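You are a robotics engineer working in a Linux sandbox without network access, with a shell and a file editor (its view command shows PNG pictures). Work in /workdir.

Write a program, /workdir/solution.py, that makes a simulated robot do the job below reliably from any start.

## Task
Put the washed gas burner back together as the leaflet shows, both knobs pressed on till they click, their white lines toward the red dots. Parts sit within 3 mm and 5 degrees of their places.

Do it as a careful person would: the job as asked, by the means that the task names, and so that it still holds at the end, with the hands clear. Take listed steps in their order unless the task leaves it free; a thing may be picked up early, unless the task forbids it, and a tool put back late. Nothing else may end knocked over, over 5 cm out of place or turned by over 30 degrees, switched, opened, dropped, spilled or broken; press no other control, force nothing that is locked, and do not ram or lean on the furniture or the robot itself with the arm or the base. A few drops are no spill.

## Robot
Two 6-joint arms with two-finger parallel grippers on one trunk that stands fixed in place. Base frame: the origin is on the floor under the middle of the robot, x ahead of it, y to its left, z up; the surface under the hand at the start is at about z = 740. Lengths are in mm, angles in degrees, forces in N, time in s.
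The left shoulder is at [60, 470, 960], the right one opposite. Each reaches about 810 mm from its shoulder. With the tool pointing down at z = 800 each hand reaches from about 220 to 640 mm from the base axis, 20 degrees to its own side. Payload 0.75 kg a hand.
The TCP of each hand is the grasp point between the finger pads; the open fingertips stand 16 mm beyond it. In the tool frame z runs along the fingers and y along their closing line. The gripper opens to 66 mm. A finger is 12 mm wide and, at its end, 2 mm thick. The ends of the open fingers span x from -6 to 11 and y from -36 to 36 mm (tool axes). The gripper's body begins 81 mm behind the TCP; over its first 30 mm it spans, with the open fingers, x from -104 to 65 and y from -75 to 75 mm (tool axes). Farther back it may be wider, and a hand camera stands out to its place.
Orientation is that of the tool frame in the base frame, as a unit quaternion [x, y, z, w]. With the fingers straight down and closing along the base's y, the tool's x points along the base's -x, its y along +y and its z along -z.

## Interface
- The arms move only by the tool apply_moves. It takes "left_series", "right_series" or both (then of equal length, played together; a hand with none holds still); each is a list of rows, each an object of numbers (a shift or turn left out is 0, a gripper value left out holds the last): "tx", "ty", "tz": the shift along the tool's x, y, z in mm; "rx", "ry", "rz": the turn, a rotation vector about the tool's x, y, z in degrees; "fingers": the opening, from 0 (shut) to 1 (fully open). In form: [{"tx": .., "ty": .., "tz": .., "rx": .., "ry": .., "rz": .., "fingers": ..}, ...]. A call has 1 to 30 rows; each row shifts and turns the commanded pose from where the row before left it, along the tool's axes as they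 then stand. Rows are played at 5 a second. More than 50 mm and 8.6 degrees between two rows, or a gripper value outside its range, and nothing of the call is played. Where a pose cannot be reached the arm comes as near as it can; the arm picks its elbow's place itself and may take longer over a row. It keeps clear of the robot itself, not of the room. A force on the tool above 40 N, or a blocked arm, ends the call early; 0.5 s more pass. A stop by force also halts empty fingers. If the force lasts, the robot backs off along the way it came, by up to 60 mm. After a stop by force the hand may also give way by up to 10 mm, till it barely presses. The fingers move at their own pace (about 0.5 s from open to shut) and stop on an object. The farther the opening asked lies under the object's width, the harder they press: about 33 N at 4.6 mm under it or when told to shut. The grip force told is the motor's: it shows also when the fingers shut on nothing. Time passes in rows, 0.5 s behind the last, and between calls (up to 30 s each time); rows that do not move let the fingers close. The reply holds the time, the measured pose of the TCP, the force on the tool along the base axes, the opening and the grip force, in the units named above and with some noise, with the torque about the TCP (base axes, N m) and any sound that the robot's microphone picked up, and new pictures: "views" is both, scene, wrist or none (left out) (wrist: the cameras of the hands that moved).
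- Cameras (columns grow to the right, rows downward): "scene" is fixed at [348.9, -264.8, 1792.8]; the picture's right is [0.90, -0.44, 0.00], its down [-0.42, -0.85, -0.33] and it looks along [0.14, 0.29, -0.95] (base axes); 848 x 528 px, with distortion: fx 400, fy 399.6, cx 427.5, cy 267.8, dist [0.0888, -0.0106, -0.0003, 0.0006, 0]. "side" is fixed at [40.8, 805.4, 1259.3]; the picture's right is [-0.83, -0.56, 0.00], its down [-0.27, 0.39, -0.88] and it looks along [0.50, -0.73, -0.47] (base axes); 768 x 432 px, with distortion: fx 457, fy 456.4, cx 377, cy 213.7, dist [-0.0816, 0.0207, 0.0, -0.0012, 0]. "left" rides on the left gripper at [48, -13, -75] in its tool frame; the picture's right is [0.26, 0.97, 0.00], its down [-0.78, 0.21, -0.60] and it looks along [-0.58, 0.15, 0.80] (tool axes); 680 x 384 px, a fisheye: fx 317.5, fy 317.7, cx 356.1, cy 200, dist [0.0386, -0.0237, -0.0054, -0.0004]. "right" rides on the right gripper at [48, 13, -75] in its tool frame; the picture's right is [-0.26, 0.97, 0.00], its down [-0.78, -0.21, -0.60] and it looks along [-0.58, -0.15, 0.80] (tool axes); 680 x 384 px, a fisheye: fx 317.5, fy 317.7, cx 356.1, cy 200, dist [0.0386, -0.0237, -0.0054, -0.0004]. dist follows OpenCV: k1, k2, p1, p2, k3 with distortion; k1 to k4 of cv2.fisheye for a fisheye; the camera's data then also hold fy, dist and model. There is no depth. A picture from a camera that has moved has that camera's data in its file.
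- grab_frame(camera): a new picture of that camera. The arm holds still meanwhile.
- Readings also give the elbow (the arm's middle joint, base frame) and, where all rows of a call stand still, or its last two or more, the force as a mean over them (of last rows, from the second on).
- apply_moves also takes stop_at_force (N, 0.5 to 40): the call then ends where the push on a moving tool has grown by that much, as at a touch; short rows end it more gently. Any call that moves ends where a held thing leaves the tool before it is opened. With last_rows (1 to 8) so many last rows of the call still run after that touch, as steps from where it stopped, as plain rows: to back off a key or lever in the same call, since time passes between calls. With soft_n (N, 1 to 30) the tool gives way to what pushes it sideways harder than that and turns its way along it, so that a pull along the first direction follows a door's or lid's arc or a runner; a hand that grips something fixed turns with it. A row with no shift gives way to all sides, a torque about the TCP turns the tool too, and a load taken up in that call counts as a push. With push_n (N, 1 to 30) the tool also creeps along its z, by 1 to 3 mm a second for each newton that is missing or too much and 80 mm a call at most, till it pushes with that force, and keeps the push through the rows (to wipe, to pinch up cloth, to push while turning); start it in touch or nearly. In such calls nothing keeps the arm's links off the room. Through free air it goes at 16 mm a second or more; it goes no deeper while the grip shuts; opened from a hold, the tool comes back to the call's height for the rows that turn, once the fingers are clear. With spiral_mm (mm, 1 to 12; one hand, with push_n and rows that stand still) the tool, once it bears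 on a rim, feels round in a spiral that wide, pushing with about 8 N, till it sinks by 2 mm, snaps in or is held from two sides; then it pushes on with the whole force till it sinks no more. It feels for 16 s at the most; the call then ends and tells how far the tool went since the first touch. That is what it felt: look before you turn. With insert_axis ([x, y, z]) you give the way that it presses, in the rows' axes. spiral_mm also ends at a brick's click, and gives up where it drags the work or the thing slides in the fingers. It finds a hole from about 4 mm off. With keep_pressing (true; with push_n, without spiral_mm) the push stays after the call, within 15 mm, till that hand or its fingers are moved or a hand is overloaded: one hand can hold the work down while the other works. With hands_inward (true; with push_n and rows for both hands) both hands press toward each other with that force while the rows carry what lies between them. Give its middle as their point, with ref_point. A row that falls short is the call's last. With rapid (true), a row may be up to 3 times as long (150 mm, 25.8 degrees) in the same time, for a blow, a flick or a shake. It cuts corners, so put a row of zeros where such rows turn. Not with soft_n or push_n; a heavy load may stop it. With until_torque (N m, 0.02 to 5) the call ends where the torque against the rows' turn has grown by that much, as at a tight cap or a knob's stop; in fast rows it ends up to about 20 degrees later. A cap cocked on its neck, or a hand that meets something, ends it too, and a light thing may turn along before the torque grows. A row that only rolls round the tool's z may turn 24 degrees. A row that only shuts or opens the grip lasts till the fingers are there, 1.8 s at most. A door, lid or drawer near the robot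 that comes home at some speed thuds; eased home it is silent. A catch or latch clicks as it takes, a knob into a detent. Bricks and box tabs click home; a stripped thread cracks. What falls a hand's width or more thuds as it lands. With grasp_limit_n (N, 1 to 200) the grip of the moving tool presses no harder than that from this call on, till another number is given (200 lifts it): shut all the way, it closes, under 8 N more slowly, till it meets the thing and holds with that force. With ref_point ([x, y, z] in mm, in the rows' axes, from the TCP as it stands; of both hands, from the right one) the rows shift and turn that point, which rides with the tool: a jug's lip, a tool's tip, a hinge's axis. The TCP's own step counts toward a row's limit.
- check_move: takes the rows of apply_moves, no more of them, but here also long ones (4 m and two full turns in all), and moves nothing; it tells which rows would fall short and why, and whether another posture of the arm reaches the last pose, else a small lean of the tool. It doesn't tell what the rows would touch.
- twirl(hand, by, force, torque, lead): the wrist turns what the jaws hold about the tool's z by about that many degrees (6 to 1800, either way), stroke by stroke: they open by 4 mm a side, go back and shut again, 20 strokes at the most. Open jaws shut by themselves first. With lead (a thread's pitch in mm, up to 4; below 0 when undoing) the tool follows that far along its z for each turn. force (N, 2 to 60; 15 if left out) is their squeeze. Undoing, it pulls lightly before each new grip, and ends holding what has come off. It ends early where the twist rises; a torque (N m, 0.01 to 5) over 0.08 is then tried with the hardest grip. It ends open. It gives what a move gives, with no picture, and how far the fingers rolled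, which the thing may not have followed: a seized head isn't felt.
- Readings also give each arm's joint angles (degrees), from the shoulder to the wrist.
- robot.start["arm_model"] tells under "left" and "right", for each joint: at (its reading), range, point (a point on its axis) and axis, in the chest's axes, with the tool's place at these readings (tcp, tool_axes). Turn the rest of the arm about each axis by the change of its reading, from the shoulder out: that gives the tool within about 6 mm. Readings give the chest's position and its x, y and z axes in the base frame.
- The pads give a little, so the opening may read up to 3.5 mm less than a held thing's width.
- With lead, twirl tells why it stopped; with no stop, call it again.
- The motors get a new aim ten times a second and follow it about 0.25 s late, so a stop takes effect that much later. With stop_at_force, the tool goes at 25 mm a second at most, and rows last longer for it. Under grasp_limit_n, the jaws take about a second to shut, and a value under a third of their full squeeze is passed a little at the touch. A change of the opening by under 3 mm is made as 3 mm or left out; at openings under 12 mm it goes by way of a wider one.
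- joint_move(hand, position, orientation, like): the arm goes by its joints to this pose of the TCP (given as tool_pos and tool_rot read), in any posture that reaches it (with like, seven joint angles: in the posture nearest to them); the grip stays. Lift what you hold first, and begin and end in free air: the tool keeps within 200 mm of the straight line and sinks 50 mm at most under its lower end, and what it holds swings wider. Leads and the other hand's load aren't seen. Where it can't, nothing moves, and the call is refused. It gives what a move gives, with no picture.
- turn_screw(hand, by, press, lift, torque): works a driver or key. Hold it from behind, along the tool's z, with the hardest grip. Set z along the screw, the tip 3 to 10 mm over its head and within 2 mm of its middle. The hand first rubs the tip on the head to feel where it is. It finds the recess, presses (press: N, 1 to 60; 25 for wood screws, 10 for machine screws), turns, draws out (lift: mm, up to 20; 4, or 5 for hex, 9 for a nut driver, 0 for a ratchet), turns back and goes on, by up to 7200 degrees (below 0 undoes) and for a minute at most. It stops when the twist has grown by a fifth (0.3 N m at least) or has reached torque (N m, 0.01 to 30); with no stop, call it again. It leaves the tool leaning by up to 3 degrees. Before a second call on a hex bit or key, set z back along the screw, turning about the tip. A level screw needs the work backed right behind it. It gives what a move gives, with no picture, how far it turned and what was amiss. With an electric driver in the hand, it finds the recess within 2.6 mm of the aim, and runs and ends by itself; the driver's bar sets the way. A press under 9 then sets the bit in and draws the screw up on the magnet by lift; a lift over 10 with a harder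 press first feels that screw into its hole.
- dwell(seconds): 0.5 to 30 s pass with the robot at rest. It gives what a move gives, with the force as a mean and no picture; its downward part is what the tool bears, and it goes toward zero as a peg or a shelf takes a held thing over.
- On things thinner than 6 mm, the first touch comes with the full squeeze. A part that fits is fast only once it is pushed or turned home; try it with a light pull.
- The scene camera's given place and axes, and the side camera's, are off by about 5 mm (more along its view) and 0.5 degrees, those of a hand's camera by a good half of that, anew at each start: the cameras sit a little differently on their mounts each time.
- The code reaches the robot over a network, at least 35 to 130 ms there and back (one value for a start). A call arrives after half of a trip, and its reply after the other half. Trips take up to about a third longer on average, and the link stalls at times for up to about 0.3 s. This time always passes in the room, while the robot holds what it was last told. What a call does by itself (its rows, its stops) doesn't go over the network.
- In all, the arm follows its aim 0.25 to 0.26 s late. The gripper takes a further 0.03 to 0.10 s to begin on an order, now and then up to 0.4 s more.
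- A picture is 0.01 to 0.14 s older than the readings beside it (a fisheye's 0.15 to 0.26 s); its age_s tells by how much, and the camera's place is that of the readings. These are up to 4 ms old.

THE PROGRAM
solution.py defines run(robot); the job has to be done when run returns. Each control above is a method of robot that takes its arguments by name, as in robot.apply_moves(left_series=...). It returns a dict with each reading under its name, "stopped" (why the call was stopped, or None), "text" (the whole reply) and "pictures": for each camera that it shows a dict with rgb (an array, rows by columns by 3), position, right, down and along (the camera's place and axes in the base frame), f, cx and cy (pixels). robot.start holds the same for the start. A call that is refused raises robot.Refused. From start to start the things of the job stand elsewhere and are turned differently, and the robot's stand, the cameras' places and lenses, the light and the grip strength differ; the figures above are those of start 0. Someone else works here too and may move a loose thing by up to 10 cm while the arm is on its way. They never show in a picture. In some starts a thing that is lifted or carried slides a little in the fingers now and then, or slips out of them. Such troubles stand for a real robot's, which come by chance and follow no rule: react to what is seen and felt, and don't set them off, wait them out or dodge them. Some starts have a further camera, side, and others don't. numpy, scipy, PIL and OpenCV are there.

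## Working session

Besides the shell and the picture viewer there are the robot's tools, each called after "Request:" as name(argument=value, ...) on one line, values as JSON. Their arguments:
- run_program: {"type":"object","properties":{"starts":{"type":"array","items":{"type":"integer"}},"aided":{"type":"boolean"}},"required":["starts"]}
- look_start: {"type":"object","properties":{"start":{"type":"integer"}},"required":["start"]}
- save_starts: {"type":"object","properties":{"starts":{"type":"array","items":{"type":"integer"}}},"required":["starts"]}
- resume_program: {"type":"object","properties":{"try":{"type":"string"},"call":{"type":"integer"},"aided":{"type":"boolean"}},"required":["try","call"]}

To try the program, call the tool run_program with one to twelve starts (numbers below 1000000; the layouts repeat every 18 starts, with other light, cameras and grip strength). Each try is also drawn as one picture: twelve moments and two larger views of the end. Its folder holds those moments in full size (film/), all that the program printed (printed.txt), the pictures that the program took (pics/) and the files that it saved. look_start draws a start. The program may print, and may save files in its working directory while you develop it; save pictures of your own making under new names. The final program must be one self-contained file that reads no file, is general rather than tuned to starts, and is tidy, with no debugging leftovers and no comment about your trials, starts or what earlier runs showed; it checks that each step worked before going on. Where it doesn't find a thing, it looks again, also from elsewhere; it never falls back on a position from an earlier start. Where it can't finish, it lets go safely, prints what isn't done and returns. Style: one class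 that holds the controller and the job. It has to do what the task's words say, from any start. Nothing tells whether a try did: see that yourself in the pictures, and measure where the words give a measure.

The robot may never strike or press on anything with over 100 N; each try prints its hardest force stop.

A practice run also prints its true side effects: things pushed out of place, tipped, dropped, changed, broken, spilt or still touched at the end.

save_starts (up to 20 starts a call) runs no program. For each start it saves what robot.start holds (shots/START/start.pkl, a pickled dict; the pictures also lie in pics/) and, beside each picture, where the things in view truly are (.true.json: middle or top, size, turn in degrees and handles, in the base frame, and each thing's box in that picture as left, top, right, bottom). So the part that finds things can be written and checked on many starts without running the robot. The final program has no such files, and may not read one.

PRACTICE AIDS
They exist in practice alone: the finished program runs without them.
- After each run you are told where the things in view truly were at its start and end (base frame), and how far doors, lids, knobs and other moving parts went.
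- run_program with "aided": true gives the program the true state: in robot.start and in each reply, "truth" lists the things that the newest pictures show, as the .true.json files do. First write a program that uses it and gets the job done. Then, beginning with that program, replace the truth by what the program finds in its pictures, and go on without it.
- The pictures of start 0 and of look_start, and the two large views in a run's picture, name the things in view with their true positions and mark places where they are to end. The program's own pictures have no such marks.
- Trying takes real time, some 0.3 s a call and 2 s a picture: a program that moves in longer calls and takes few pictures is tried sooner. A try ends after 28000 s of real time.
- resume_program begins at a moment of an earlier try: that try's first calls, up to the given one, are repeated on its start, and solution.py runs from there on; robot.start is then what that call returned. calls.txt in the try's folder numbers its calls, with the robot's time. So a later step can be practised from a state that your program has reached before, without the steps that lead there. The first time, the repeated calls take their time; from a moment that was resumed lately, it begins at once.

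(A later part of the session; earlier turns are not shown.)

Request:
run_program(starts=[200,201,202,203,204,205,206,207,208,209], aided=true)

```text
start 200: the program ran to its end; ended at 2215 s after 1130 calls; force stops 2, the hardest at 40 N; side effects: none; picture: runs/022_start200/film.png
truly, at the start (base frame, mm): boiling ring middle [539.0, -57.0, 791.0], turned -93.0 degrees; drip bowl middle [621.0, 218.0, 752.0], turned -87.0 degrees; mixer tube middle [595.0, 342.0, 755.0], turned -87.0 degrees; mixer tube middle [634.0, 365.0, 755.0], turned -122.0 degrees; burner head middle [440.0, 163.0, 770.0], turned -145.0 degrees; flame ring middle [439.0, -278.0, 750.0], turned -62.0 degrees; burner crown middle [542.0, -426.0, 757.0], turned -117.0 degrees; burner cap middle [554.0, -301.0, 752.0], turned 43.0 degrees; pan prong middle [605.0, -270.0, 790.0], turned -90.0 degrees; pan prong middle [665.0, -270.0, 790.0], turned -90.0 degrees; pan prong middle [605.0, -370.0, 790.0], turned -90.0 degrees; pan prong middle [665.0, -370.0, 790.0], turned -90.0 degrees; gas knob middle [416.0, 321.0, 756.0], turned 101.0 degrees; gas knob middle [513.0, 318.0, 756.0], turned -87.0 degrees; cream bowl tray middle [560.0, 245.0, 746.0], turned -87.0 degrees
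truly, at the end (base frame, mm): boiling ring middle [538.0, -56.0, 791.0], turned -92.0 degrees; drip bowl middle [558.0, -57.0, 819.0], turned -117.0 degrees; mixer tube middle [557.0, -72.0, 841.0], turned -10.0 degrees; mixer tube middle [558.0, -42.0, 841.0], turned 109.0 degrees; burner head middle [558.0, -57.0, 848.0], turned 118.0 degrees; flame ring middle [557.0, -58.0, 864.0], turned -154.0 degrees; burner crown middle [558.0, -57.0, 870.0], turned -179.0 degrees; burner cap middle [558.0, -56.0, 884.0], turned 85.0 degrees; pan prong middle [606.0, -110.0, 855.0], turned -47.0 degrees; pan prong middle [610.0, -7.0, 855.0], turned 43.0 degrees; pan prong middle [504.0, -106.0, 855.0], turned -137.0 degrees; pan prong middle [817.0, -430.0, 745.0], turned 161.0 degrees; gas knob middle [421.0, 4.0, 822.0], turned -93.0 degrees; gas knob middle [417.0, -106.0, 822.0], turned -91.0 degrees
FAILED pan prong no grasp takes the pan prong to its place
Not done: no grasp takes the pan prong to its place; not fitted: pan prong.

start 201: the program ran to its end; ended at 2807 s after 717 calls; force stops 0; side effects: burner head on the floor; picture: runs/022_start201/film.png
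truly, at the start (base frame, mm): boiling ring middle [475.0, -8.0, 791.0], turned -90.0 degrees; drip bowl middle [506.0, 264.0, 752.0], turned -85.0 degrees; mixer tube middle [437.0, 370.0, 755.0], turned 21.0 degrees; mixer tube middle [556.0, 371.0, 755.0], turned 101.0 degrees; burner head middle [355.0, 184.0, 770.0], turned 7.0 degrees; flame ring middle [375.0, -248.0, 750.0], turned -144.0 degrees; burner crown middle [363.0, -381.0, 757.0], turned -79.0 degrees; burner cap middle [298.0, -367.0, 753.0], turned -110.0 degrees; pan prong middle [504.0, -226.0, 790.0], turned -93.0 degrees; pan prong middle [564.0, -229.0, 790.0], turned -93.0 degrees; pan prong middle [499.0, -326.0, 790.0], turned -93.0 degrees; pan prong middle [559.0, -329.0, 790.0], turned -93.0 degrees; gas knob middle [298.0, 316.0, 756.0], turned 154.0 degrees; gas knob middle [364.0, 380.0, 756.0], turned -42.0 degrees; cream bowl tray middle [444.0, 288.0, 746.0], turned -85.0 degrees; cream prong tray middle [446.0, -283.0, 751.0], turned -93.0 degrees
truly, at the end (base frame, mm): boiling ring middle [475.0, -8.0, 791.0], turned -90.0 degrees; drip bowl middle [494.0, -9.0, 819.0], turned -41.0 degrees; mixer tube middle [494.0, 7.0, 841.0], turned 23.0 degrees; mixer tube middle [540.0, 554.0, 747.0], turned 28.0 degrees; burner head middle [352.0, 157.0, 42.0], turned 56.0 degrees; flame ring middle [376.0, -248.0, 750.0], turned -144.0 degrees; burner crown middle [363.0, -381.0, 757.0], turned -79.0 degrees; burner cap middle [299.0, -367.0, 753.0], turned -110.0 degrees; pan prong middle [540.0, -262.0, 777.0], turned -103.0 degrees; pan prong middle [564.0, -231.0, 790.0], turned -93.0 degrees; pan prong middle [519.0, -302.0, 749.0], turned -123.0 degrees; pan prong middle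 [559.0, -329.0, 790.0], turned -93.0 degrees; gas knob middle [298.0, 316.0, 756.0], turned 154.0 degrees; gas knob middle [364.0, 380.0, 756.0], turned -42.0 degrees; cream prong tray middle [446.0, -283.0, 751.0], turned -93.0 degrees; spray rose middle [590.0, -605.0, 754.0], turned -90.0 degrees
FAILED mixer tube the mixer tube is nowhere to be seen
FAILED burner head the burner head is nowhere to be seen
File "solution.py", line 1938, in _locate
    super()._locate(part)
    ~~~~~~~~~~~~~~~^^^^^^
  File "solution.py", line 1447, in _locate
    picture = self._look_at(part, pose, SLANTS[0] if standing else np.abs(pose[2, :3]),
                            wide)
  File "solution.py", line 1137, in _look_at
    return self._look(arm)
           ~~~~~~~~~~^^^^^
  File "solution.py", line 1096, in _look
    shot = self.robot.grab_frame(camera=arm.name)['pictures'][arm.name]
           ~~~~~~~~~~~~~~~~~~~~~^^^^^^^^^^^^^^^^^
  File "solution.py", line 1883, in call
    if s.clock > LIMIT: raise TimeoutError('dev limit')
                        ^^^^^^^^^^^^^^^^^^^^^^^^^^^^^^^
TimeoutError: dev limit

start 202: the program ran to its end; ended at 1693 s after 961 calls; force stops 0; side effects: none; picture: runs/022_start202/film.png
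truly, at the start (base frame, mm): boiling ring middle [475.0, 111.0, 791.0], turned -88.0 degrees; drip bowl middle [560.0, 370.0, 752.0], turned -90.0 degrees; mixer tube middle [540.0, 495.0, 755.0], turned -90.0 degrees; mixer tube middle [587.0, 512.0, 755.0], turned 14.0 degrees; burner head middle [415.0, 304.0, 770.0], turned -178.0 degrees; flame ring middle [435.0, -145.0, 750.0], turned 155.0 degrees; burner crown middle [503.0, -264.0, 757.0], turned -128.0 degrees; burner cap middle [357.0, -264.0, 753.0], turned 59.0 degrees; pan prong middle [549.0, -147.0, 790.0], turned -85.0 degrees; pan prong middle [609.0, -142.0, 790.0], turned -85.0 degrees; pan prong middle [557.0, -247.0, 790.0], turned -85.0 degrees; pan prong middle [617.0, -242.0, 790.0], turned -85.0 degrees; gas knob middle [440.0, 421.0, 756.0], turned 7.0 degrees; gas knob middle [457.0, 475.0, 756.0], turned -90.0 degrees; cream prong tray middle [499.0, -211.0, 751.0], turned -85.0 degrees; cream bowl tray middle [500.0, 400.0, 746.0], turned -90.0 degrees
truly, at the end (base frame, mm): boiling ring middle [475.0, 111.0, 791.0], turned -88.0 degrees; drip bowl middle [495.0, 111.0, 819.0], turned -107.0 degrees; mixer tube middle [494.0, 126.0, 841.0], turned 145.0 degrees; mixer tube middle [495.0, 96.0, 841.0], turned 82.0 degrees; burner head middle [495.0, 112.0, 848.0], turned -150.0 degrees; flame ring middle [495.0, 112.0, 864.0], turned 128.0 degrees; burner crown middle [494.0, 112.0, 870.0], turned -16.0 degrees; burner cap middle [494.0, 112.0, 884.0], turned -60.0 degrees; pan prong middle [441.0, 161.0, 855.0], turned 137.0 degrees; pan prong middle [548.0, 62.0, 855.0], turned -43.0 degrees; pan prong middle [544.0, 164.0, 855.0], turned 47.0 degrees; pan prong middle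 [444.0, 57.0, 856.0], turned -133.0 degrees; gas knob middle [358.0, 52.0, 822.0], turned -88.0 degrees; gas knob middle [355.0, 162.0, 822.0], turned -89.0 degrees; cream bowl tray middle [500.0, 400.0, 746.0], turned -90.0 degrees; new cartridge middle [635.0, -660.0, 764.0], turned -90.0 degrees
The burner is assembled.

start 203: the program ran to its end; ended at 1428 s after 897 calls; force stops 1, the hardest at 41 N; side effects: none; picture: runs/022_start203/film.png
truly, at the start (base frame, mm): boiling ring middle [489.0, 1.0, 791.0], turned -87.0 degrees; drip bowl middle [556.0, 256.0, 752.0], turned -91.0 degrees; mixer tube middle [542.0, 357.0, 755.0], turned 149.0 degrees; mixer tube middle [622.0, 376.0, 755.0], turned -83.0 degrees; burner head middle [383.0, 223.0, 770.0], turned -6.0 degrees; flame ring middle [413.0, -254.0, 750.0], turned -24.0 degrees; burner crown middle [504.0, -382.0, 757.0], turned 1.0 degrees; burner cap middle [350.0, -368.0, 753.0], turned 162.0 degrees; pan prong middle [555.0, -220.0, 790.0], turned -90.0 degrees; pan prong middle [615.0, -220.0, 790.0], turned -90.0 degrees; pan prong middle [555.0, -320.0, 790.0], turned -90.0 degrees; pan prong middle [615.0, -320.0, 790.0], turned -90.0 degrees; gas knob middle [394.0, 352.0, 756.0], turned -137.0 degrees; gas knob middle [455.0, 362.0, 756.0], turned -91.0 degrees; cream bowl tray middle [496.0, 287.0, 746.0], turned -91.0 degrees; cream prong tray middle [500.0, -280.0, 751.0], turned -90.0 degrees
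truly, at the end (base frame, mm): boiling ring middle [489.0, 1.0, 791.0], turned -87.0 degrees; drip bowl middle [508.0, 1.0, 819.0], turned -92.0 degrees; mixer tube middle [507.0, 17.0, 841.0], turned -124.0 degrees; mixer tube middle [509.0, -13.0, 841.0], turned -140.0 degrees; burner head middle [509.0, 2.0, 848.0], turned 109.0 degrees; flame ring middle [508.0, 3.0, 864.0], turned -170.0 degrees; burner crown middle [509.0, 3.0, 870.0], turned -34.0 degrees; burner cap middle [510.0, 3.0, 884.0], turned -58.0 degrees; pan prong middle [557.0, 56.0, 855.0], turned 48.0 degrees; pan prong middle [454.0, 50.0, 855.0], turned 138.0 degrees; pan prong middle [563.0, -46.0, 855.0], turned -42.0 degrees; pan prong middle [460.0, -52.0, 855.0], turned -132.0 degrees; gas knob middle [367.0, 49.0, 822.0], turned -87.0 degrees; gas knob middle [374.0, -61.0, 822.0], turned -88.0 degrees; spray rose middle [640.0, -605.0, 754.0], turned -90.0 degrees; swirl ring middle [640.0, -680.0, 754.0], turned -90.0 degrees
The burner is assembled.

start 204: the program ran to its end; ended at 1452 s after 847 calls; force stops 0; side effects: none; picture: runs/022_start204/film.png
truly, at the start (base frame, mm): boiling ring middle [470.0, -47.0, 791.0], turned -92.0 degrees; drip bowl middle [526.0, 225.0, 752.0], turned -12.0 degrees; mixer tube middle [329.0, 289.0, 755.0], turned -115.0 degrees; mixer tube middle [538.0, 343.0, 755.0], turned -92.0 degrees; burner head middle [343.0, 200.0, 770.0], turned -92.0 degrees; flame ring middle [393.0, -275.0, 750.0], turned -94.0 degrees; burner crown middle [461.0, -424.0, 757.0], turned 176.0 degrees; burner cap middle [376.0, -401.0, 752.0], turned -176.0 degrees; pan prong middle [505.0, -270.0, 790.0], turned -90.0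 degrees; pan prong middle [565.0, -270.0, 790.0], turned -90.0 degrees; pan prong middle [505.0, -370.0, 790.0], turned -90.0 degrees; pan prong middle [565.0, -370.0, 790.0], turned -90.0 degrees; gas knob middle [322.0, 331.0, 756.0], turned -92.0 degrees; gas knob middle [394.0, 328.0, 756.0], turned -92.0 degrees; cream bowl tray middle [435.0, 252.0, 746.0], turned -92.0 degrees; cream prong tray middle [450.0, -330.0, 751.0], turned -90.0 degrees
truly, at the end (base frame, mm): boiling ring middle [470.0, -47.0, 791.0], turned -92.0 degrees; drip bowl middle [489.0, -48.0, 819.0], turned -34.0 degrees; mixer tube middle [490.0, -33.0, 841.0], turned -70.0 degrees; mixer tube middle [489.0, -63.0, 841.0], turned 131.0 degrees; burner head middle [490.0, -48.0, 848.0], turned 116.0 degrees; flame ring middle [489.0, -48.0, 864.0], turned -109.0 degrees; burner crown middle [490.0, -48.0, 870.0], turned 175.0 degrees; burner cap middle [490.0, -48.0, 884.0], turned 78.0 degrees; pan prong middle [539.0, -101.0, 855.0], turned -47.0 degrees; pan prong middle [436.0, -98.0, 855.0], turned -137.0 degrees; pan prong middle [439.0, 5.0, 855.0], turned 133.0 degrees; pan prong middle [542.0, 2.0, 855.0], turned 43.0 degrees; gas knob middle [350.0, -99.0, 822.0], turned -91.0 degrees; gas knob middle [353.0, 11.0, 822.0], turned -92.0 degrees; spray rose middle [590.0, -655.0, 754.0], turned -90.0 degrees; swirl ring middle [590.0, -730.0, 754.0], turned -90.0 degrees
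The burner is assembled.

start 205: the program ran to its end; ended at 1375 s after 874 calls; force stops 0; side effects: none; picture: runs/022_start205/film.png
truly, at the start (base frame, mm): boiling ring middle [475.0, 107.0, 791.0], turned -84.0 degrees; drip bowl middle [520.0, 377.0, 752.0], turned -88.0 degrees; mixer tube middle [467.0, 493.0, 755.0], turned 89.0 degrees; mixer tube middle [538.0, 488.0, 755.0], turned -120.0 degrees; burner head middle [348.0, 370.0, 770.0], turned 125.0 degrees; flame ring middle [423.0, -97.0, 750.0], turned 180.0 degrees; burner crown middle [481.0, -241.0, 757.0], turned -79.0 degrees; burner cap middle [359.0, -232.0, 752.0], turned 20.0 degrees; pan prong middle [526.0, -120.0, 790.0], turned -91.0 degrees; pan prong middle [586.0, -122.0, 790.0], turned -91.0 degrees; pan prong middle [523.0, -220.0, 790.0], turned -91.0 degrees; pan prong middle [583.0, -222.0, 790.0], turned -91.0 degrees; gas knob middle [342.0, 476.0, 756.0], turned -88.0 degrees; gas knob middle [414.0, 478.0, 756.0], turned -88.0 degrees; cream prong tray middle [469.0, -179.0, 751.0], turned -91.0 degrees; cream bowl tray middle [459.0, 405.0, 746.0], turned -88.0 degrees
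truly, at the end (base frame, mm): boiling ring middle [475.0, 107.0, 791.0], turned -84.0 degrees; drip bowl middle [494.0, 108.0, 819.0], turned 158.0 degrees; mixer tube middle [492.0, 124.0, 841.0], turned 30.0 degrees; mixer tube middle [495.0, 93.0, 841.0], turned -140.0 degrees; burner head middle [495.0, 109.0, 848.0], turned 95.0 degrees; flame ring middle [495.0, 108.0, 864.0], turned -139.0 degrees; burner crown middle [495.0, 109.0, 870.0], turned 2.0 degrees; burner cap middle [496.0, 109.0, 884.0], turned -24.0 degrees; pan prong middle [550.0, 62.0, 855.0], turned -39.0 degrees; pan prong middle [437.0, 154.0, 855.0], turned 141.0 degrees; pan prong middle [540.0, 165.0, 855.0], turned 51.0 degrees; pan prong middle [447.0, 52.0, 855.0], turned -129.0 degrees; gas knob middle [351.0, 149.0, 822.0], turned -84.0 degrees; gas knob middle [362.0, 40.0, 822.0], turned -83.0 degrees; cream bowl tray middle [459.0, 405.0, 746.0], turned -88.0 degrees; new cartridge middle [585.0, -660.0, 764.0], turned -90.0 degrees
The burner is assembled.

start 206: the program ran to its end; ended at 1504 s after 913 calls; force stops 0; side effects: none; picture: runs/022_start206/film.png
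truly, at the start (base frame, mm): boiling ring middle [465.0, 55.0, 791.0], turned -93.0 degrees; drip bowl middle [510.0, 320.0, 752.0], turned -90.0 degrees; mixer tube middle [490.0, 445.0, 755.0], turned -90.0 degrees; mixer tube middle [697.0, 283.0, 751.0], turned -140.0 degrees; burner head middle [339.0, 279.0, 770.0], turned -123.0 degrees; flame ring middle [401.0, -223.0, 750.0], turned 81.0 degrees; burner crown middle [437.0, -326.0, 757.0], turned -85.0 degrees; burner cap middle [352.0, -333.0, 752.0], turned -85.0 degrees; pan prong middle [506.0, -186.0, 790.0], turned -85.0 degrees; pan prong middle [566.0, -181.0, 790.0], turned -85.0 degrees; pan prong middle [514.0, -285.0, 790.0], turned -85.0 degrees; pan prong middle [574.0, -281.0, 790.0], turned -85.0 degrees; gas knob middle [335.0, 425.0, 756.0], turned -90.0 degrees; gas knob middle [407.0, 425.0, 756.0], turned -90.0 degrees; cream prong tray middle [456.0, -249.0, 751.0], turned -85.0 degrees; cream bowl tray middle [450.0, 350.0, 746.0], turned -90.0 degrees
truly, at the end (base frame, mm): boiling ring middle [465.0, 55.0, 791.0], turned -93.0 degrees; drip bowl middle [484.0, 53.0, 819.0], turned -45.0 degrees; mixer tube middle [483.0, 38.0, 841.0], turned 171.0 degrees; mixer tube middle [485.0, 69.0, 841.0], turned 180.0 degrees; burner head middle [484.0, 54.0, 848.0], turned -47.0 degrees; flame ring middle [485.0, 55.0, 864.0], turned -132.0 degrees; burner crown middle [485.0, 54.0, 870.0], turned 16.0 degrees; burner cap middle [485.0, 54.0, 884.0], turned -179.0 degrees; pan prong middle [533.0, 0.0, 855.0], turned -48.0 degrees; pan prong middle [436.0, 108.0, 855.0], turned 132.0 degrees; pan prong middle [430.0, 5.0, 855.0], turned -138.0 degrees; pan prong middle [538.0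, 102.0, 855.0], turned 42.0 degrees; gas knob middle [349.0, 116.0, 822.0], turned -93.0 degrees; gas knob middle [343.0, 6.0, 822.0], turned -94.0 degrees; new cartridge middle [585.0, -710.0, 764.0], turned -90.0 degrees; swirl ring middle [590.0, -630.0, 754.0], turned -90.0 degrees
The burner is assembled.

start 207: the program ran to its end; ended at 1823 s after 1067 calls; force stops 0; side effects: none; picture: runs/022_start207/film.png
truly, at the start (base frame, mm): boiling ring middle [443.0, -56.0, 791.0], turned -87.0 degrees; drip bowl middle [512.0, 224.0, 752.0], turned -92.0 degrees; mixer tube middle [443.0, 328.0, 755.0], turned -23.0 degrees; mixer tube middle [544.0, 104.0, 751.0], turned 113.0 degrees; burner head middle [348.0, 200.0, 770.0], turned -151.0 degrees; flame ring middle [340.0, -308.0, 750.0], turned -167.0 degrees; burner crown middle [447.0, -320.0, 757.0], turned 179.0 degrees; burner cap middle [347.0, -430.0, 752.0], turned -76.0 degrees; pan prong middle [505.0, -312.0, 790.0], turned -93.0 degrees; pan prong middle [565.0, -315.0, 790.0], turned -93.0 degrees; pan prong middle [501.0, -412.0, 790.0], turned -93.0 degrees; pan prong middle [561.0, -415.0, 790.0], turned -93.0 degrees; gas knob middle [340.0, 334.0, 756.0], turned -92.0 degrees; gas knob middle [394.0, 335.0, 756.0], turned -100.0 degrees; cream bowl tray middle [453.0, 256.0, 746.0], turned -92.0 degrees; cream prong tray middle [447.0, -370.0, 751.0], turned -93.0 degrees
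truly, at the end (base frame, mm): boiling ring middle [443.0, -56.0, 791.0], turned -87.0 degrees; drip bowl middle [462.0, -56.0, 819.0], turned 163.0 degrees; mixer tube middle [463.0, -70.0, 841.0], turned 116.0 degrees; mixer tube middle [461.0, -40.0, 841.0], turned 146.0 degrees; burner head middle [462.0, -56.0, 848.0], turned 49.0 degrees; flame ring middle [461.0, -56.0, 864.0], turned -37.0 degrees; burner crown middle [462.0, -55.0, 870.0], turned -178.0 degrees; burner cap middle [462.0, -55.0, 884.0], turned -119.0 degrees; pan prong middle [510.0, -1.0, 855.0], turned 48.0 degrees; pan prong middle [408.0, -6.0, 855.0], turned 138.0 degrees; pan prong middle [516.0, -104.0, 855.0], turned -42.0 degrees; pan prong middle [413.0, -109.0, 855.0], turned -132.0 degrees; gas knob middle [321.0, -7.0, 822.0], turned -87.0 degrees; gas knob middle [327.0, -117.0, 822.0], turned -86.0 degrees; spray rose middle [590.0, -655.0, 754.0], turned -90.0 degrees; cream prong tray middle [446.0, -372.0, 751.0], turned -93.0 degrees
The burner is assembled.

start 208: the program ran to its end; ended at 1646 s after 926 calls; force stops 0; side effects: none; picture: runs/022_start208/film.png
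truly, at the start (base frame, mm): boiling ring middle [450.0, -32.0, 791.0], turned -92.0 degrees; drip bowl middle [504.0, 220.0, 752.0], turned -91.0 degrees; mixer tube middle [486.0, 346.0, 755.0], turned -91.0 degrees; mixer tube middle [709.0, 258.0, 751.0], turned 172.0 degrees; burner head middle [320.0, 224.0, 770.0], turned 161.0 degrees; flame ring middle [427.0, -291.0, 750.0], turned -65.0 degrees; burner crown middle [317.0, -361.0, 757.0], turned -47.0 degrees; burner cap middle [414.0, -410.0, 752.0], turned -39.0 degrees; pan prong middle [512.0, -308.0, 790.0], turned -92.0 degrees; pan prong middle [572.0, -309.0, 790.0], turned -92.0 degrees; pan prong middle [510.0, -408.0, 790.0], turned -92.0 degrees; pan prong middle [570.0, -409.0, 790.0], turned -92.0 degrees; gas knob middle [330.0, 328.0, 756.0], turned -91.0 degrees; gas knob middle [391.0, 326.0, 756.0], turned 92.0 degrees; cream prong tray middle [456.0, -366.0, 751.0], turned -92.0 degrees; cream bowl tray middle [444.0, 251.0, 746.0], turned -91.0 degrees
truly, at the end (base frame, mm): boiling ring middle [450.0, -32.0, 791.0], turned -92.0 degrees; drip bowl middle [469.0, -32.0, 819.0], turned -84.0 degrees; mixer tube middle [468.0, -47.0, 841.0], turned 150.0 degrees; burner head middle [469.0, -32.0, 848.0], turned -63.0 degrees; flame ring middle [470.0, -32.0, 864.0], turned -80.0 degrees; burner crown middle [469.0, -32.0, 870.0], turned -138.0 degrees; burner cap middle [470.0, -32.0, 884.0], turned -115.0 degrees; pan prong middle [519.0, -86.0, 855.0], turned -47.0 degrees; pan prong middle [416.0, -82.0, 855.0], turned -137.0 degrees; pan prong middle [522.0, 17.0, 855.0], turned 43.0 degrees; pan prong middle [419.0, 21.0, 855.0], turned 133.0 degrees; gas knob middle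 [329.0, -83.0, 822.0], turned -92.0 degrees; gas knob middle [333.0, 27.0, 822.0], turned -92.0 degrees; spray rose middle [590.0, -655.0, 754.0], turned -90.0 degrees; cream prong tray middle [454.0, -367.0, 751.0], turned -92.0 degrees; swirl ring middle [590.0, -730.0, 754.0], turned -90.0 degrees
The burner is assembled.

start 209: the program ran to its end; ended at 2126 s after 916 calls; force stops 0; side effects: none; picture: runs/022_start209/film.png
truly, at the start (base frame, mm): boiling ring middle [568.0, 65.0, 791.0], turned -89.0 degrees; drip bowl middle [624.0, 315.0, 752.0], turned -90.0 degrees; mixer tube middle [480.0, 370.0, 755.0], turned 26.0 degrees; mixer tube middle [637.0, 442.0, 755.0], turned -170.0 degrees; burner head middle [474.0, 290.0, 770.0], turned -90.0 degrees; flame ring middle [455.0, -194.0, 750.0], turned -100.0 degrees; burner crown middle [536.0, -315.0, 757.0], turned -164.0 degrees; burner cap middle [450.0, -309.0, 752.0], turned -20.0 degrees; pan prong middle [616.0, -181.0, 790.0], turned -96.0 degrees; pan prong middle [676.0, -188.0, 790.0], turned -96.0 degrees; pan prong middle [605.0, -281.0, 790.0], turned -96.0 degrees; pan prong middle [665.0, -288.0, 790.0], turned -96.0 degrees; gas knob middle [429.0, 443.0, 756.0], turned -144.0 degrees; gas knob middle [573.0, 444.0, 756.0], turned -19.0 degrees; cream prong tray middle [555.0, -234.0, 751.0], turned -96.0 degrees; cream bowl tray middle [564.0, 345.0, 746.0], turned -90.0 degrees
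truly, at the end (base frame, mm): boiling ring middle [568.0, 65.0, 791.0], turned -89.0 degrees; drip bowl middle [587.0, 65.0, 819.0], turned -86.0 degrees; mixer tube middle [587.0, 50.0, 841.0], turned 125.0 degrees; mixer tube middle [586.0, 81.0, 841.0], turned 127.0 degrees; burner head middle [586.0, 66.0, 848.0], turned 121.0 degrees; flame ring middle [586.0, 66.0, 864.0], turned -23.0 degrees; burner crown middle [585.0, 65.0, 870.0], turned 152.0 degrees; burner cap middle [585.0, 65.0, 884.0], turned 145.0 degrees; pan prong middle [639.0, 15.0, 855.0], turned -44.0 degrees; pan prong middle [534.0, 116.0, 855.0], turned 136.0 degrees; pan prong middle [536.0, 14.0, 855.0], turned -134.0 degrees; pan prong middle [638.0, 117.0, 856.0], turned 46.0 degrees; gas knob middle [448.0, 119.0, 822.0], turned -89.0 degrees; gas knob middle [449.0, 9.0, 822.0], turned -89.0 degrees
The burner is assembled.
```

```bash
cd /workdir; for n in 200 201; do echo == $n; dev/s 022_start$n | cut -c1-220 | head -120; done
```

```text
== 200
== 022_start200
[cp prepared @192] [cp 0 @252]  126 279 TESTDROP mixer tube [582.99 321.77 860.67] 6.21
 127 280 !! ['heard: thud']
 133 299 TRUTH [587.0, 311.0, 751.0] tilt 90 yaw -154.00 est [589.77 307.68 752.06] 89.72 [ 0.44 -0.9 0. ]
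 135 314 TRUTH [587.0, 311.0, 751.0] tilt 90 yaw -154.00 est [589.15 307.2 751.94] 89.78 [ 0.43 -0.9 0. ]
[cp 1 @364]  190 401 TESTDROP mixer tube [622.56 376.59 803.53] 26.44
 198 426 TRUTH [666.0, 326.0, 755.0] tilt 180 yaw -174.00 est [669.53 322.01 755.23] 0.06 [ 0. -0. 1.]
 200 439 TRUTH [666.0, 326.0, 755.0] tilt 180 yaw -174.00 est [669.09 321.92 755.18] 0.06 [0. 0. 1.]
[cp 2 @481]  249 508 TESTDROP burner head [514.84 198.68 818.39] 13.51
 256 532 TRUTH [510.0, 197.0, 770.0] tilt 0 yaw -150.00 est [511.9 192.38 769.37] 0.18 [ 0. -0. 1.]
 258 549 TRUTH [510.0, 197.0, 770.0] tilt 0 yaw -150.00 est [512.42 194.52 769.26] 0.19 [ 0. -0. 1.]
[cp 3 @599] [cp 4 @655] [cp 5 @700] [cp 6 @740] [cp 7 @831] [cp 8 @900]  529 924 SETBACK the fingers did not close on the pan prong
 662 1153 SETBACK the fingers did not close on the pan prong
 688 1200 SETBACK the fingers did not close on the pan prong
 708 1232 SETBACK the fingers did not close on the pan prong
 731 1267 SETBACK the fingers did not close on the pan prong
 758 1310 SETBACK the fingers did not close on the pan prong
[cp 9 @1432]  875 1482 TESTDROP pan prong [ 675.03 -375.28 879.4 ] 9.58
 900 1694 TRUTH [817.0, -430.0, 745.0] tilt 90 yaw 161.00 est [ 815.84 -434.62 744.75] 89.29 [0.32 0.95 0.01]
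 902 1704 TRUTH [817.0, -430.0, 745.0] tilt 90 yaw 161.00 est [ 815.95 -434.67 744.69] 89.45 [0.32 0.95 0.01]
 902 1704 SETBACK no grasp takes the pan prong to its place
 904 1706 TRUTH [817.0, -430.0, 745.0] tilt 90 yaw 161.00 est [ 816.62 -434.93 744.71] 89.50 [0.33 0.94 0.01]
 904 1706 SETBACK no grasp takes the pan prong to its place
 906 1708 TRUTH [817.0, -430.0, 745.0] tilt 90 yaw 161.00 est [ 815.9 -434.75 744.5 ] 89.61 [0.33 0.94 0.01]
 906 1708 SETBACK no grasp takes the pan prong to its place
 906 1708 FAILED pan prong no grasp takes the pan prong to its place
[cp 10 @1718]  948 1767 !! ['heard: snap']
[cp 11 @1771] 1042 1866 !! ['heard: snap']
[cp 12 @1869] 1123 2192 TRUTH [817.0, -430.0, 745.0] tilt 90 yaw 161.00 est [ 816.14 -434.92 744.62] 89.35 [0.33 0.95 0.01]
1123 2192 SETBACK no grasp takes the pan prong to its place
1125 2204 TRUTH [817.0, -430.0, 745.0] tilt 90 yaw 161.00 est [ 816.24 -434.69 744.53] 89.51 [0.33 0.94 0.01]
1125 2204 SETBACK no grasp takes the pan prong to its place
1127 2206 TRUTH [817.0, -430.0, 745.0] tilt 90 yaw 161.00 est [ 816.35 -434.63 744.45] 89.59 [0.33 0.94 0.01]
1127 2206 SETBACK no grasp takes the pan prong to its place

== 201
== 022_start201
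[cp prepared @235] [cp 0 @297]  133 321 TESTDROP mixer tube [554.06 404.17 814.59] 7.41
 200 575 SETBACK the mixer tube is nowhere to be seen
 273 863 SETBACK the mixer tube is nowhere to be seen
 347 1152 SETBACK the mixer tube is nowhere to be seen
 347 1152 FAILED mixer tube the mixer tube is nowhere to be seen
[cp 1 @1168]  368 1195 TESTDROP mixer tube [432.07 398.15 842.73] 5.21
 375 1223 TRUTH [443.0, 401.0, 751.0] tilt 90 yaw -49.00 est [442.53 407.62 751.1 ] 89.97 [0.75 0.67 0. ]
 377 1238 TRUTH [443.0, 401.0, 751.0] tilt 90 yaw -49.00 est [442.55 407.65 751.08] 89.94 [0.75 0.66 0. ]
[cp 2 @1295]  429 1324 TESTDROP burner head [361.38 211.89 883.07] 11.58
 430 1325 !! ['heard: thud']
 431 1328 !! ['heard: thud']
 495 1749 SETBACK the burner head is nowhere to be seen
 563 2151 SETBACK the burner head is nowhere to be seen
 637 2611 SETBACK the burner head is nowhere to be seen
 637 2611 FAILED burner head the burner head is nowhere to be seen
[cp 3 @2633] [cp 4 @2633] [cp 5 @2633] [cp 6 @2633]  673 2692 TESTDROP pan prong [ 531.81 -241.04 885.45] 4.73
 680 2723 TRUTH [540.0, -262.0, 777.0] tilt 90 yaw -102.00 est [ 547.9 -256.09 777.01] 92.15 [ 0.04 -1. -0.04]
 712 2773 TESTDROP pan prong [ 508.96 -310.84 848.93] 7.52
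 if s.clock > LIMIT: raise TimeoutError('dev limit')
TimeoutError: dev limit
```

```bash
cd /workdir; cat src/d_job.py | sed -n 1,420p
```

```text
# -------------------------------------------------------------------------------------------- job

ROW = ('tx', 'ty', 'tz', 'rx', 'ry', 'rz')
FULL_OPENING = 66.0
DOWN = np.array([0, 0, -1.0])
STRIDE = 3.0           # one step of a slow approach
HOVER = 16             # the gap under a part at the last look before it goes in
REGRASP = 4.0          # what one more grasp costs in a plan
SLANTS = [(0.45, 0.55, 0.7), (0.1, 0.75, 0.65), (0.7, 0.3, 0.65)]   # ways to look at a part
MEETING = shift(380, 0, 1070)   # where a part goes from hand to hand
WORK_WIDTH = 560       # things farther than this to the base's side are someone else's
STANDOFF = 80          # how far from their grasps the hands start and end that
SLIDES = np.array([*product((-7.5, -5, -2.5, 0), (-3.5, 0, 3.5)),   # down and aside in the pads
                   *product(np.arange(2.5, 21, 2.5), [0])])
SIDES = {'left': 1, 'right': -1}
PARKED = {'left': shift(290, 620, 1010) @ pointing(30, 0),
          'right': shift(290, -620, 1010) @ pointing(-30, 0)}

# What is calibrated: for each arm six joint offsets and the twist of its camera, then the base.
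ARM_SIGMAS = [1, 1, 1, 3, 3, 3, 2.5, 2.5, 4, 0.35, 0.35, 0.35]
BASE_SIGMAS = [25, 25, 0.7, 5]
VIEW_SIGMAS = [0.3, 0.3, 0.3, 0.08, 0.08, 0.08]   # what is left unexplained in each picture

BODY_POINTS = cloud(BASE_BODY + GAS_INLET, 10)
BASE_POINTS = np.vstack([cloud(BASE, 5), BODY_POINTS[BODY_POINTS[:, 2] > -45]])
RIM_POINTS, HOLDER_POINTS = cloud(TRAY_RIM, 4), cloud(HOLDER)
LEAFLET_POINTS, STAND_POINTS = cloud(LEAFLET, 20), cloud(ROBOT_STAND, 20)

# The leaflet's order: each kind of part with its seat in the base's axes.
STEPS = [(BOWL, np.eye(4)), *((TUBE, at) for at in NOZZLES), (HEAD, shift(0, 0, 12)),
         (RING, shift(0, 0, 47.3)), (CROWN, shift(0, 0, 47.3)), (CAP, shift(0, 0, 66)),
         *((PRONG, at) for at in SOCKETS), *((KNOB, at) for at in SPINDLES)]

# Each kind, how many there are, and the tray (left or right) about which they are sought first.
STOCK = [(BOWL, 1, 0), (HEAD, 1, 0), (TUBE, 2, 0), (KNOB, 2, 0),
         (PRONG, 4, 1), (RING, 1, 1), (CROWN, 1, 1), (CAP, 1, 1)]


class Setback(Exception):
    """A step did not work out."""
    weight = 1


class Halt(Setback):
    """An arm was stopped on its way."""


class DeadEnd(Setback):
    """Trying once more is not likely to help."""
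    weight = 4


class BurnerJob:
    """Calibrates both arms on the burner's base, then fits the parts one by one."""

    def __init__(self, robot):
        self.robot = robot
        self.arms = [self._new_arm(index, name) for index, name in enumerate(SIDES)]
        self.pass_tables, self.done, self.flaws = {}, 0, []
        self._forget()

    def _new_arm(self, index, name):
        start, first = self.robot.start, 12 * index
        arm = Record(index=index, name=name, joint_slots=np.s_[first:first + 6],
                     camera_slots=np.s_[first + 6:first + 12], bias=np.zeros(6), held=None,
                     adrift=False)
        self._read(arm, start)
        arm.command = arm.joints
        arm.mount = between(forward(name, arm.joints), camera_pose(start['pictures'][name]))
        return arm

    def _forget(self):
        """Starts over with no calibration and nothing found."""
        self.state = np.r_[np.zeros(24), 500, 0, PLATE, 0]
        self.cov = np.diag(np.array(2 * ARM_SIGMAS + BASE_SIGMAS, float) ** 2)
        self.prior, self.views, self.scene_fix = None, [], np.eye(4)
        self.trays, self.leaflet, self.parts = [], None, []

    # ---------------------------------------------------------------------------------- the robot

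    @staticmethod
    def _read(arm, reply):
        """Takes over the readings; the joint angles are sharpened by the tool's finer one."""
        arm.angles = list(reply[arm.name + '_joint angles'])
        joints = np.delete(arm.angles, 2) * JOINT_SIGNS[arm.name]
        rates = jacobian(arm.name, joints)
        miss = reply[arm.name + '_tool_pos'] - forward(arm.name, joints)[:3, 3]
        arm.joints = joints + rates.T @ np.linalg.solve(rates @ rates.T + 6 * np.eye(3), miss)
        arm.opening = reply[arm.name + '_opening']
        arm.push = reply[arm.name + '_contact_force'][2]

    def _tool(self, arm, joints=None):
        joints = arm.joints if joints is None else joints
        return forward(arm.name, joints + self.state[arm.joint_slots])

    def _joints(self, arm, tool):
        return backward(arm.name, tool) - self.state[arm.joint_slots]

    def _mount(self, arm):
        return arm.mount @ twist(self.state[arm.camera_slots])

    def _miss(self, arm, goal, point):
        """How far a point that rides with the tool is from where the tool's goal puts it."""
        return (goal - self._tool(arm))[:3] @ np.r_[point, 1]

    def _play(self, arm, commands, opening=None, rest=1, **options):
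        """Sends the arm through these joint commands and minds what it holds."""
        path = [arm.command]
        for command in commands:
            step = untwist(between(*forward(arm.name, np.array([path[-1], command]))))
            pieces = int(max(np.linalg.norm(step[:3]) / 46, np.linalg.norm(step[3:]) / 8)) + 1
            path += list(np.linspace(path[-1], command, pieces + 1)[1:])
        poses = forward(arm.name, np.array(path + [path[-1]] * rest))
        rows = [dict(zip(ROW, step)) for step in untwist(between(poses[:-1], poses[1:])).tolist()]
        if opening is not None:
            rows[len(commands) // 3]['fingers'] = float(np.clip(opening / FULL_OPENING, 0, 1))
        for first in range(0, len(rows), 30):
            try:
                options[arm.name + '_series'] = rows[first:first + 30]
                reply = self.robot.apply_moves(**options)
            except self.robot.Refused as refusal:
                arm.command, arm.adrift = arm.joints, True
                raise Setback(f'a move of the {arm.name} arm was refused ({refusal})') from None
            self._read(arm, reply)
            halted = reply['stopped'] or 'out of reach' in reply['text']
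            arm.command, arm.adrift = arm.joints if halted else path[-1], arm.adrift or halted
            self._mind_load(arm, reply)
            if halted:
                short = untwist(between(forward(arm.name, arm.joints), poses[-1]))
                if reply['stopped'] or (np.abs(short) > (25, 25, 25, 6, 6, 6)).any():
                    raise Halt(f'the {arm.name} arm was halted ({reply["stopped"] or "reach"})')
                break

    def _mind_load(self, arm, reply):
        part = arm.held
        if part:
            part.pose = self._tool(arm) @ part.grip
            part.clicked |= part.kind is KNOB and 'snap' in reply['text']
            if arm.opening < 0.4 * part.hold.width or 'left the tool' in (reply['stopped'] or ''):
                arm.held, part.dropped, part.known = None, True, False
                part.pose = self._grounded(part.kind, part.pose)
                raise Setback(f'the {part.kind.name} slipped out of the hand')

    def _follow(self, arm, path, opening=None):
        """Moves along a path of joint angles, each command led ahead by the joint's lag.

        What is left of the lag at the end goes into the arm's bias for the next moves.
        """
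        path = np.vstack([arm.joints, path])
        steps = untwist(between(*(forward(arm.name, ends) for ends in (path[:-1], path[1:]))))
        length = np.r_[0, np.cumsum(np.maximum(np.linalg.norm(steps[:, :3], axis=1) / 36,
                                               np.linalg.norm(steps[:, 3:], axis=1) / 7) + 1e-9)]
        eased = 1 - np.cos(np.linspace(0, np.pi, int(1.57 * length[-1] + 0.8) + 2))
        path = np.array([np.interp(eased / 2 * length[-1], length, q) for q in path.T]).T
        sags, plays = lags(arm.name, path)
        lead, way, turned_at, commands = arm.command - path[0] - sags[0], np.zeros(6), path[0], []
        for k in range(1, len(path)):
            ahead = path[min(k + 2, len(path) - 1)] - path[k - 1]
            turning = (np.abs(ahead) > 0.025) & (np.sign(ahead) != way)
            turned_at = np.where(turning, path[k - 1], turned_at)
            way = np.where(turning, np.sign(ahead), way)
            lead = np.where(way, arm.bias + way * plays[k], lead)
            commands += [path[n] + sags[n] + lead for n in range(k - (k == 1), k + 1)]
        self._play(arm, commands, opening)
        say('   move', arm.name, len(commands), 'miss', (self._tool(arm) - self._tool(arm, path[-1]))[:3, 3], 'dq', arm.joints - path[-1], 'mid', arm.bias)  #D
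        if arm.adrift:
            self._command(arm, commands[-1])
        else:
            slid = (arm.joints - turned_at) * way > 0.3
            arm.bias = arm.bias + 0.4 * slid * np.clip(path[-1] - arm.joints, -0.6, 0.6)

    def _command(self, arm, joints):
        """Sets the command outright, which makes it known exactly again."""
        goal = forward(arm.name, joints)
        spin = Rotation.from_matrix(goal[:3, :3]).as_quat()
        try:
            reply = self.robot.joint_move(hand=arm.name, position=goal[:3, 3].tolist(),
                                          orientation=spin.tolist(), like=arm.angles)
        except self.robot.Refused:
            return
        self._read(arm, reply)
        arm.command, arm.adrift = arm.joints if reply['stopped'] else joints, False
        self._mind_load(arm, reply)

    def _straight(self, arm, joints, goal):
        """Joint angles along the straight way from a posture to a tool pose, within their range."""
        start = self._tool(arm, joints)
        tools = start @ twist(np.linspace(0, 1, 9)[1:, None] * untwist(between(start, goal)))
        path = np.unwrap(np.vstack([joints, self._joints(arm, tools)]), period=360, axis=0)
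        return np.clip(path, LOWEST_JOINTS - 4, HIGHEST_JOINTS + 2)

    def _move(self, arm, goal):
        self._follow(arm, self._straight(arm, arm.joints, goal)[1:])

    def _creep(self, arm, goal, point, way, force=lambda ahead: 7):
        """Moves a point that rides with the tool along a line to its goal, in corrected steps.

        It ends at a click, or where something holds it back with the force that is allowed at
        that distance from the goal. Returns the way that the point took.
        """
        tool, misses, stalled = self._tool(arm), [self._miss(arm, goal, point)], 0.0
        sag, play = lags(arm.name, arm.joints)
        pace = self._joints(arm, shift(STRIDE * way) @ tool) - arm.joints
        sense = np.sign(pace) * (np.abs(pace) > 0.04) * (0, 1, 1, 0, 0, 0)
        loose = sense * (arm.joints + sag + arm.bias - arm.command) + 0.75 * play
        command = arm.command + sense * np.maximum(loose, 0)
        for _ in range(50):
            ahead = misses[-1] @ way
            if ahead < 0.9 or arm.held and arm.held.clicked:
                break
            stride = np.clip(ahead, 1.5, STRIDE)
            step = stride * way + 0.45 * (misses[-1] - ahead * way) * (stalled < 6)
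            command = backward(arm.name, shift(step) @ forward(arm.name, command))
            try:
                self._play(arm, [command], rest=0)
            except Halt:
                stalled = np.inf
            misses.append(self._miss(arm, goal, point))
            stalled = max(stalled + stride - 1.5 * (ahead - misses[-1] @ way), 0)
            say('   creep', -misses[-1], 'stalled', float(stalled), 'push', arm.push)  #D
            limit = force(misses[-1] @ way)
            if stalled > 6 + 1.5 * limit or stalled > 2 and arm.push > limit:
                break
        return -np.array(misses)

    def _raised(self, arm, tool, height):
        """The tool pose lifted to a height, and drawn in as far as its reach then asks."""
        lifted = shift(0, 0, max(height - tool[2, 3], 0)) @ tool
        wrist = lifted[:3, 3] - HAND_LENGTH * lifted[:3, 2] - SHOULDERS[arm.name]
        excess = np.hypot(*wrist[:2]) - np.sqrt(max(597 ** 2 - wrist[2] ** 2, 0))
        return shift(*-unit(wrist[:2]) * max(excess, 0), 0) @ lifted

    def _travel(self, arm, goal, opening=None):
        """Goes up, across and down to a tool pose, high enough to clear everything."""
        start, points = self._tool(arm), self._obstacles(arm.held)
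        load = arm.held and (arm.held.grip, arm.held.kind.low, arm.held.kind.high)
        wide = max(arm.opening, opening or 0)
        best = None
        for lift in (0, 25, 50, 80, 120, 170):
            height = max(start[2, 3], goal[2, 3]) + lift
            up = self._straight(arm, arm.joints, self._raised(arm, start, height))
            down = self._straight(arm, self._joints(arm, goal), self._raised(arm, goal, height))
            across = np.linspace(up[-1], down[-1], 24)
            tools = self._tool(arm, across)
            gap = np.minimum(clearance(tools, points, 0, wide, load), self._headroom(tools, wide))
            if best is None or gap.min() > best + 3:
                best, path = gap.min(), np.vstack([up[1:], across, down[-2::-1]])
            if best > 25:
                break
        self._follow(arm, path, opening)

    def _park(self, *arms):
        """Takes the arms out of the way."""
        for arm in arms:
            goal = PARKED[arm.name]
            if np.linalg.norm((forward(arm.name, arm.joints) - goal)[:3, 3]) > 40:
                arm.adrift = arm.adrift or not arm.held
                self._travel(arm, self._tool(arm, backward(arm.name, goal)),
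                             None if arm.held else FULL_OPENING)

    def _other(self, arm):
        return self.arms[1 - arm.index]

    def _holder(self, part):
        return next((arm for arm in self.arms if arm.held is part), None)

    # ----------------------------------------------------------------------------------- the room

    @property
    def base(self):
        return shift(self.state[24:27]) @ turn('z', self.state[27])

    @property
    def holders(self):
        return [part.home for part in self.parts if part.kind is PRONG]

    def _floor(self, points):
        """The height of what lies under each point: the plate, a tray or the table."""
        heights = np.full(points.shape[:-1], TABLE)
        for pose, mesh, top in [*((tray, TRAY[0], TRAY_FLOOR) for tray in self.trays),
                                (self.base, BASE_BODY[0], PLATE)]:
            own = apply(np.linalg.inv(pose), points)[..., :2]
            inside = (own > mesh.points.min(0)[:2]) & (own < mesh.points.max(0)[:2])
            heights[inside.all(-1)] = top
        return heights + self.state[26] - PLATE

    def _grounded(self, kind, pose):
        """The pose moved up or down till the part rests on what lies under it."""
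        points = apply(pose, kind.skin.data)
        return shift(0, 0, self._floor(points.mean(0)[None])[0] - points[:, 2].min()) @ pose

    def _headroom(self, tools, opening):
        """How far the hand stays above the floor; the fingertips may come 8 mm closer."""
        corners = apply(tools, hand_corners(opening))
        heights = corners[..., 2] - self._floor(corners)
        heights[:, -4:] += 8 * (heights[:, -4:] > 0.8)
        return heights.min(1)

    def _obstacles(self, part=None, pose=None):
        """Points on all that is in the way but the part and, at a pose, what seats it there."""
        others = [other for other in self.parts if other is not part]
        seats = np.vstack([apply(self.base, BASE_POINTS),
                           *(apply(holder, HOLDER_POINTS) for holder in self.holders),
                           *(apply(other.pose, other.kind.points) for other in others
                             if other.seat is not None)])
        if pose is not None:
            gaps, _ = part.kind.skin.query(apply(np.linalg.inv(pose), seats), distance_upper_bound=6)
            seats = seats[gaps > 5]
        clouds = [STAND_POINTS, seats, *(apply(tray, RIM_POINTS) for tray in self.trays),
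                  *(apply(other.pose, other.kind.points) for other in others if other.seat is None)]
        if self.leaflet is not None:
            clouds.append(apply(self.leaflet, LEAFLET_POINTS))
        return np.vstack(clouds)

    def _screens(self, thing=None):
        """The shapes that may hide a thing, or the base if no thing is named."""
        screens = [(part.kind.shape[:1], part.pose) for part in self.parts
                   if part is not thing and part.known]
        if thing is not None:
            screens += [(BASE_BODY + BASE[:5], self.base), (LEAFLET, self.leaflet),
                        *((HOLDER, at) for at in self.holders)]
        return screens

    # ------------------------------------------------------------------------------------ looking

    def _look(self, arm):
        shot = self.robot.grab_frame(camera=arm.name)['pictures'][arm.name]
        picture = develop(shot, self._tool(arm) @ self._mount(arm))
        mask_fingers(picture, self._mount(arm), arm.opening)
        picture.arm, picture.joints = arm, arm.joints
        return picture

    def _overview(self):
        self._park(*self.arms)
        shot = self.robot.grab_frame(camera='scene')['pictures']['scene']
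        return develop(shot, self.scene_fix @ camera_pose(shot))

    def _viewpoints(self, arm, target, distance, margin=22, aim=0):
        """Tool poses from which the hand's camera faces a point, and how awkward each is."""
        turns = np.array([pointing(yaw, lean) for yaw in range(0, 360, 20)
                          for lean in (-35, -20, -5, 10, 25, 40)])
        sights = (turns @ self._mount(arm) @ turn('x', aim))[:, :3]
        tools = shift(target - distance * sights[..., 2] - sights[..., 3]) @ turns
        costs = strain(self._joints(arm, tools))
        gaps = np.minimum(clearance(tools, self._obstacles(), 0, FULL_OPENING),
                          self._headroom(tools, FULL_OPENING))
        return tools, np.where(gaps > margin, costs, np.inf)

    def _look_at(self, part, pose, sight, wide=False):
        """A picture of a part at a pose, by the hand that best looks along a way in its axes."""
        pose, aim = pose @ shift(part.kind.middle), 12 if wide else 18
        distance = 290 if wide else 160 + 0.6 * (part.kind.high - part.kind.low).max()
        choices = []
        for arm in self.arms:
            tools, costs = self._viewpoints(arm, pose[:3, 3], distance, aim=aim)
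            cameras = tools @ self._mount(arm) @ turn('x', aim)
            costs += 4 * np.linalg.norm(np.abs(between(pose, cameras)[:, :3, 2]) - sight, axis=1)
            costs += 6 * np.any([hides(mesh, between(at, pose)[:3, 3], between(at, cameras)[:, :3, 3])
                                 for shape, at in self._screens(part) for mesh in shape], 0)
            costs += np.abs(self._joints(arm, tools) - arm.joints)[:, 5] / 150
            costs += np.linalg.norm(pose[:3, 3] - SHOULDERS[arm.name]) / 50
            choices.append((np.inf if arm.held else costs.min(), arm, tools[costs.argmin()]))
        cost, arm, tool = min(choices, key=lambda choice: choice[0])
        if cost == np.inf:
            return None
        self._park(self._other(arm))
        self._travel(arm, tool, FULL_OPENING)
        return self._look(arm)

    def _base_views(self, arm, joints):
        """The base's pose in a camera's axes, and how it changes with the calibrated values."""
        states = self.state + 1e-3 * np.vstack([np.zeros(28), np.eye(28)])
        cameras = (forward(arm.name, joints + states[:, arm.joint_slots]) @ arm.mount
                   @ twist(states[:, arm.camera_slots]))
        views = between(cameras, shift(states[:, 24:27]) @ turn('z', states[:, 27]))
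        return views[0], untwist(between(views[0], views[1:])).T / 1e-3

    def _measure_base(self, picture, search=0):
        """Measures the base in a hand's picture and refines the calibration with it.

        Returns the base's pose as this picture shows it, or None where it does not show it.
        """
        view, rates = self._base_views(picture.arm, picture.joints)
        noise = spread(VIEW_SIGMAS, np.linalg.inv(view))
        cov, start, screens = rates @ self.cov @ rates.T + noise, None, self._screens()
        if search:
            stances = shift(0, 0, self.state[26]) @ turn('z', self.state[27] + np.arange(-9, 10, 3))
            places = scan(picture, BASE, stances, self.state[24:26], (search, search), 4, 1)
            if not places:
                return None
            start = match_marks(picture, BASE, self.base, cov, places[0][1], screens)
        result = fit(picture, BASE, self.base, cov, start, screens, (3, 2, 1.5))
        say('base', picture.arm.name, result.quality, result.count, untwist(between(self.base, result.pose)))  #D
        if result.quality < 0.5 or result.count < (120 if search else 25):
            return None
        soften = np.linalg.inv(np.eye(6) + result.info @ noise)
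        seen = between(picture.pose, result.pose)
        self.views.append(Record(arm=picture.arm, joints=picture.joints, seen=seen,
                                 info=soften @ result.info, pull=soften @ result.pull))
        self._adjust()
        picture.pose = self._tool(picture.arm, picture.joints) @ self._mount(picture.arm)
        return picture.pose @ seen

    def _adjust(self):
        """Solves for the calibration that best explains all views of the base."""
        first, weight = self.prior
        for _ in range(3):
            info, pull = weight.copy(), weight @ (first - self.state)
            for view in self.views:
                expected, rates = self._base_views(view.arm, view.joints)
                info += rates.T @ view.info @ rates
                pull += rates.T @ (view.info @ untwist(between(expected, view.seen)) + view.pull)
            step = np.linalg.solve(info, pull)
            self.state = self.state + step
            if np.abs(step).max() < 0.3:
                break
        self.cov = np.linalg.inv(info)

    def _calibrate(self, arm):
        """Looks at the base from well-spread orientations of the hand."""
```

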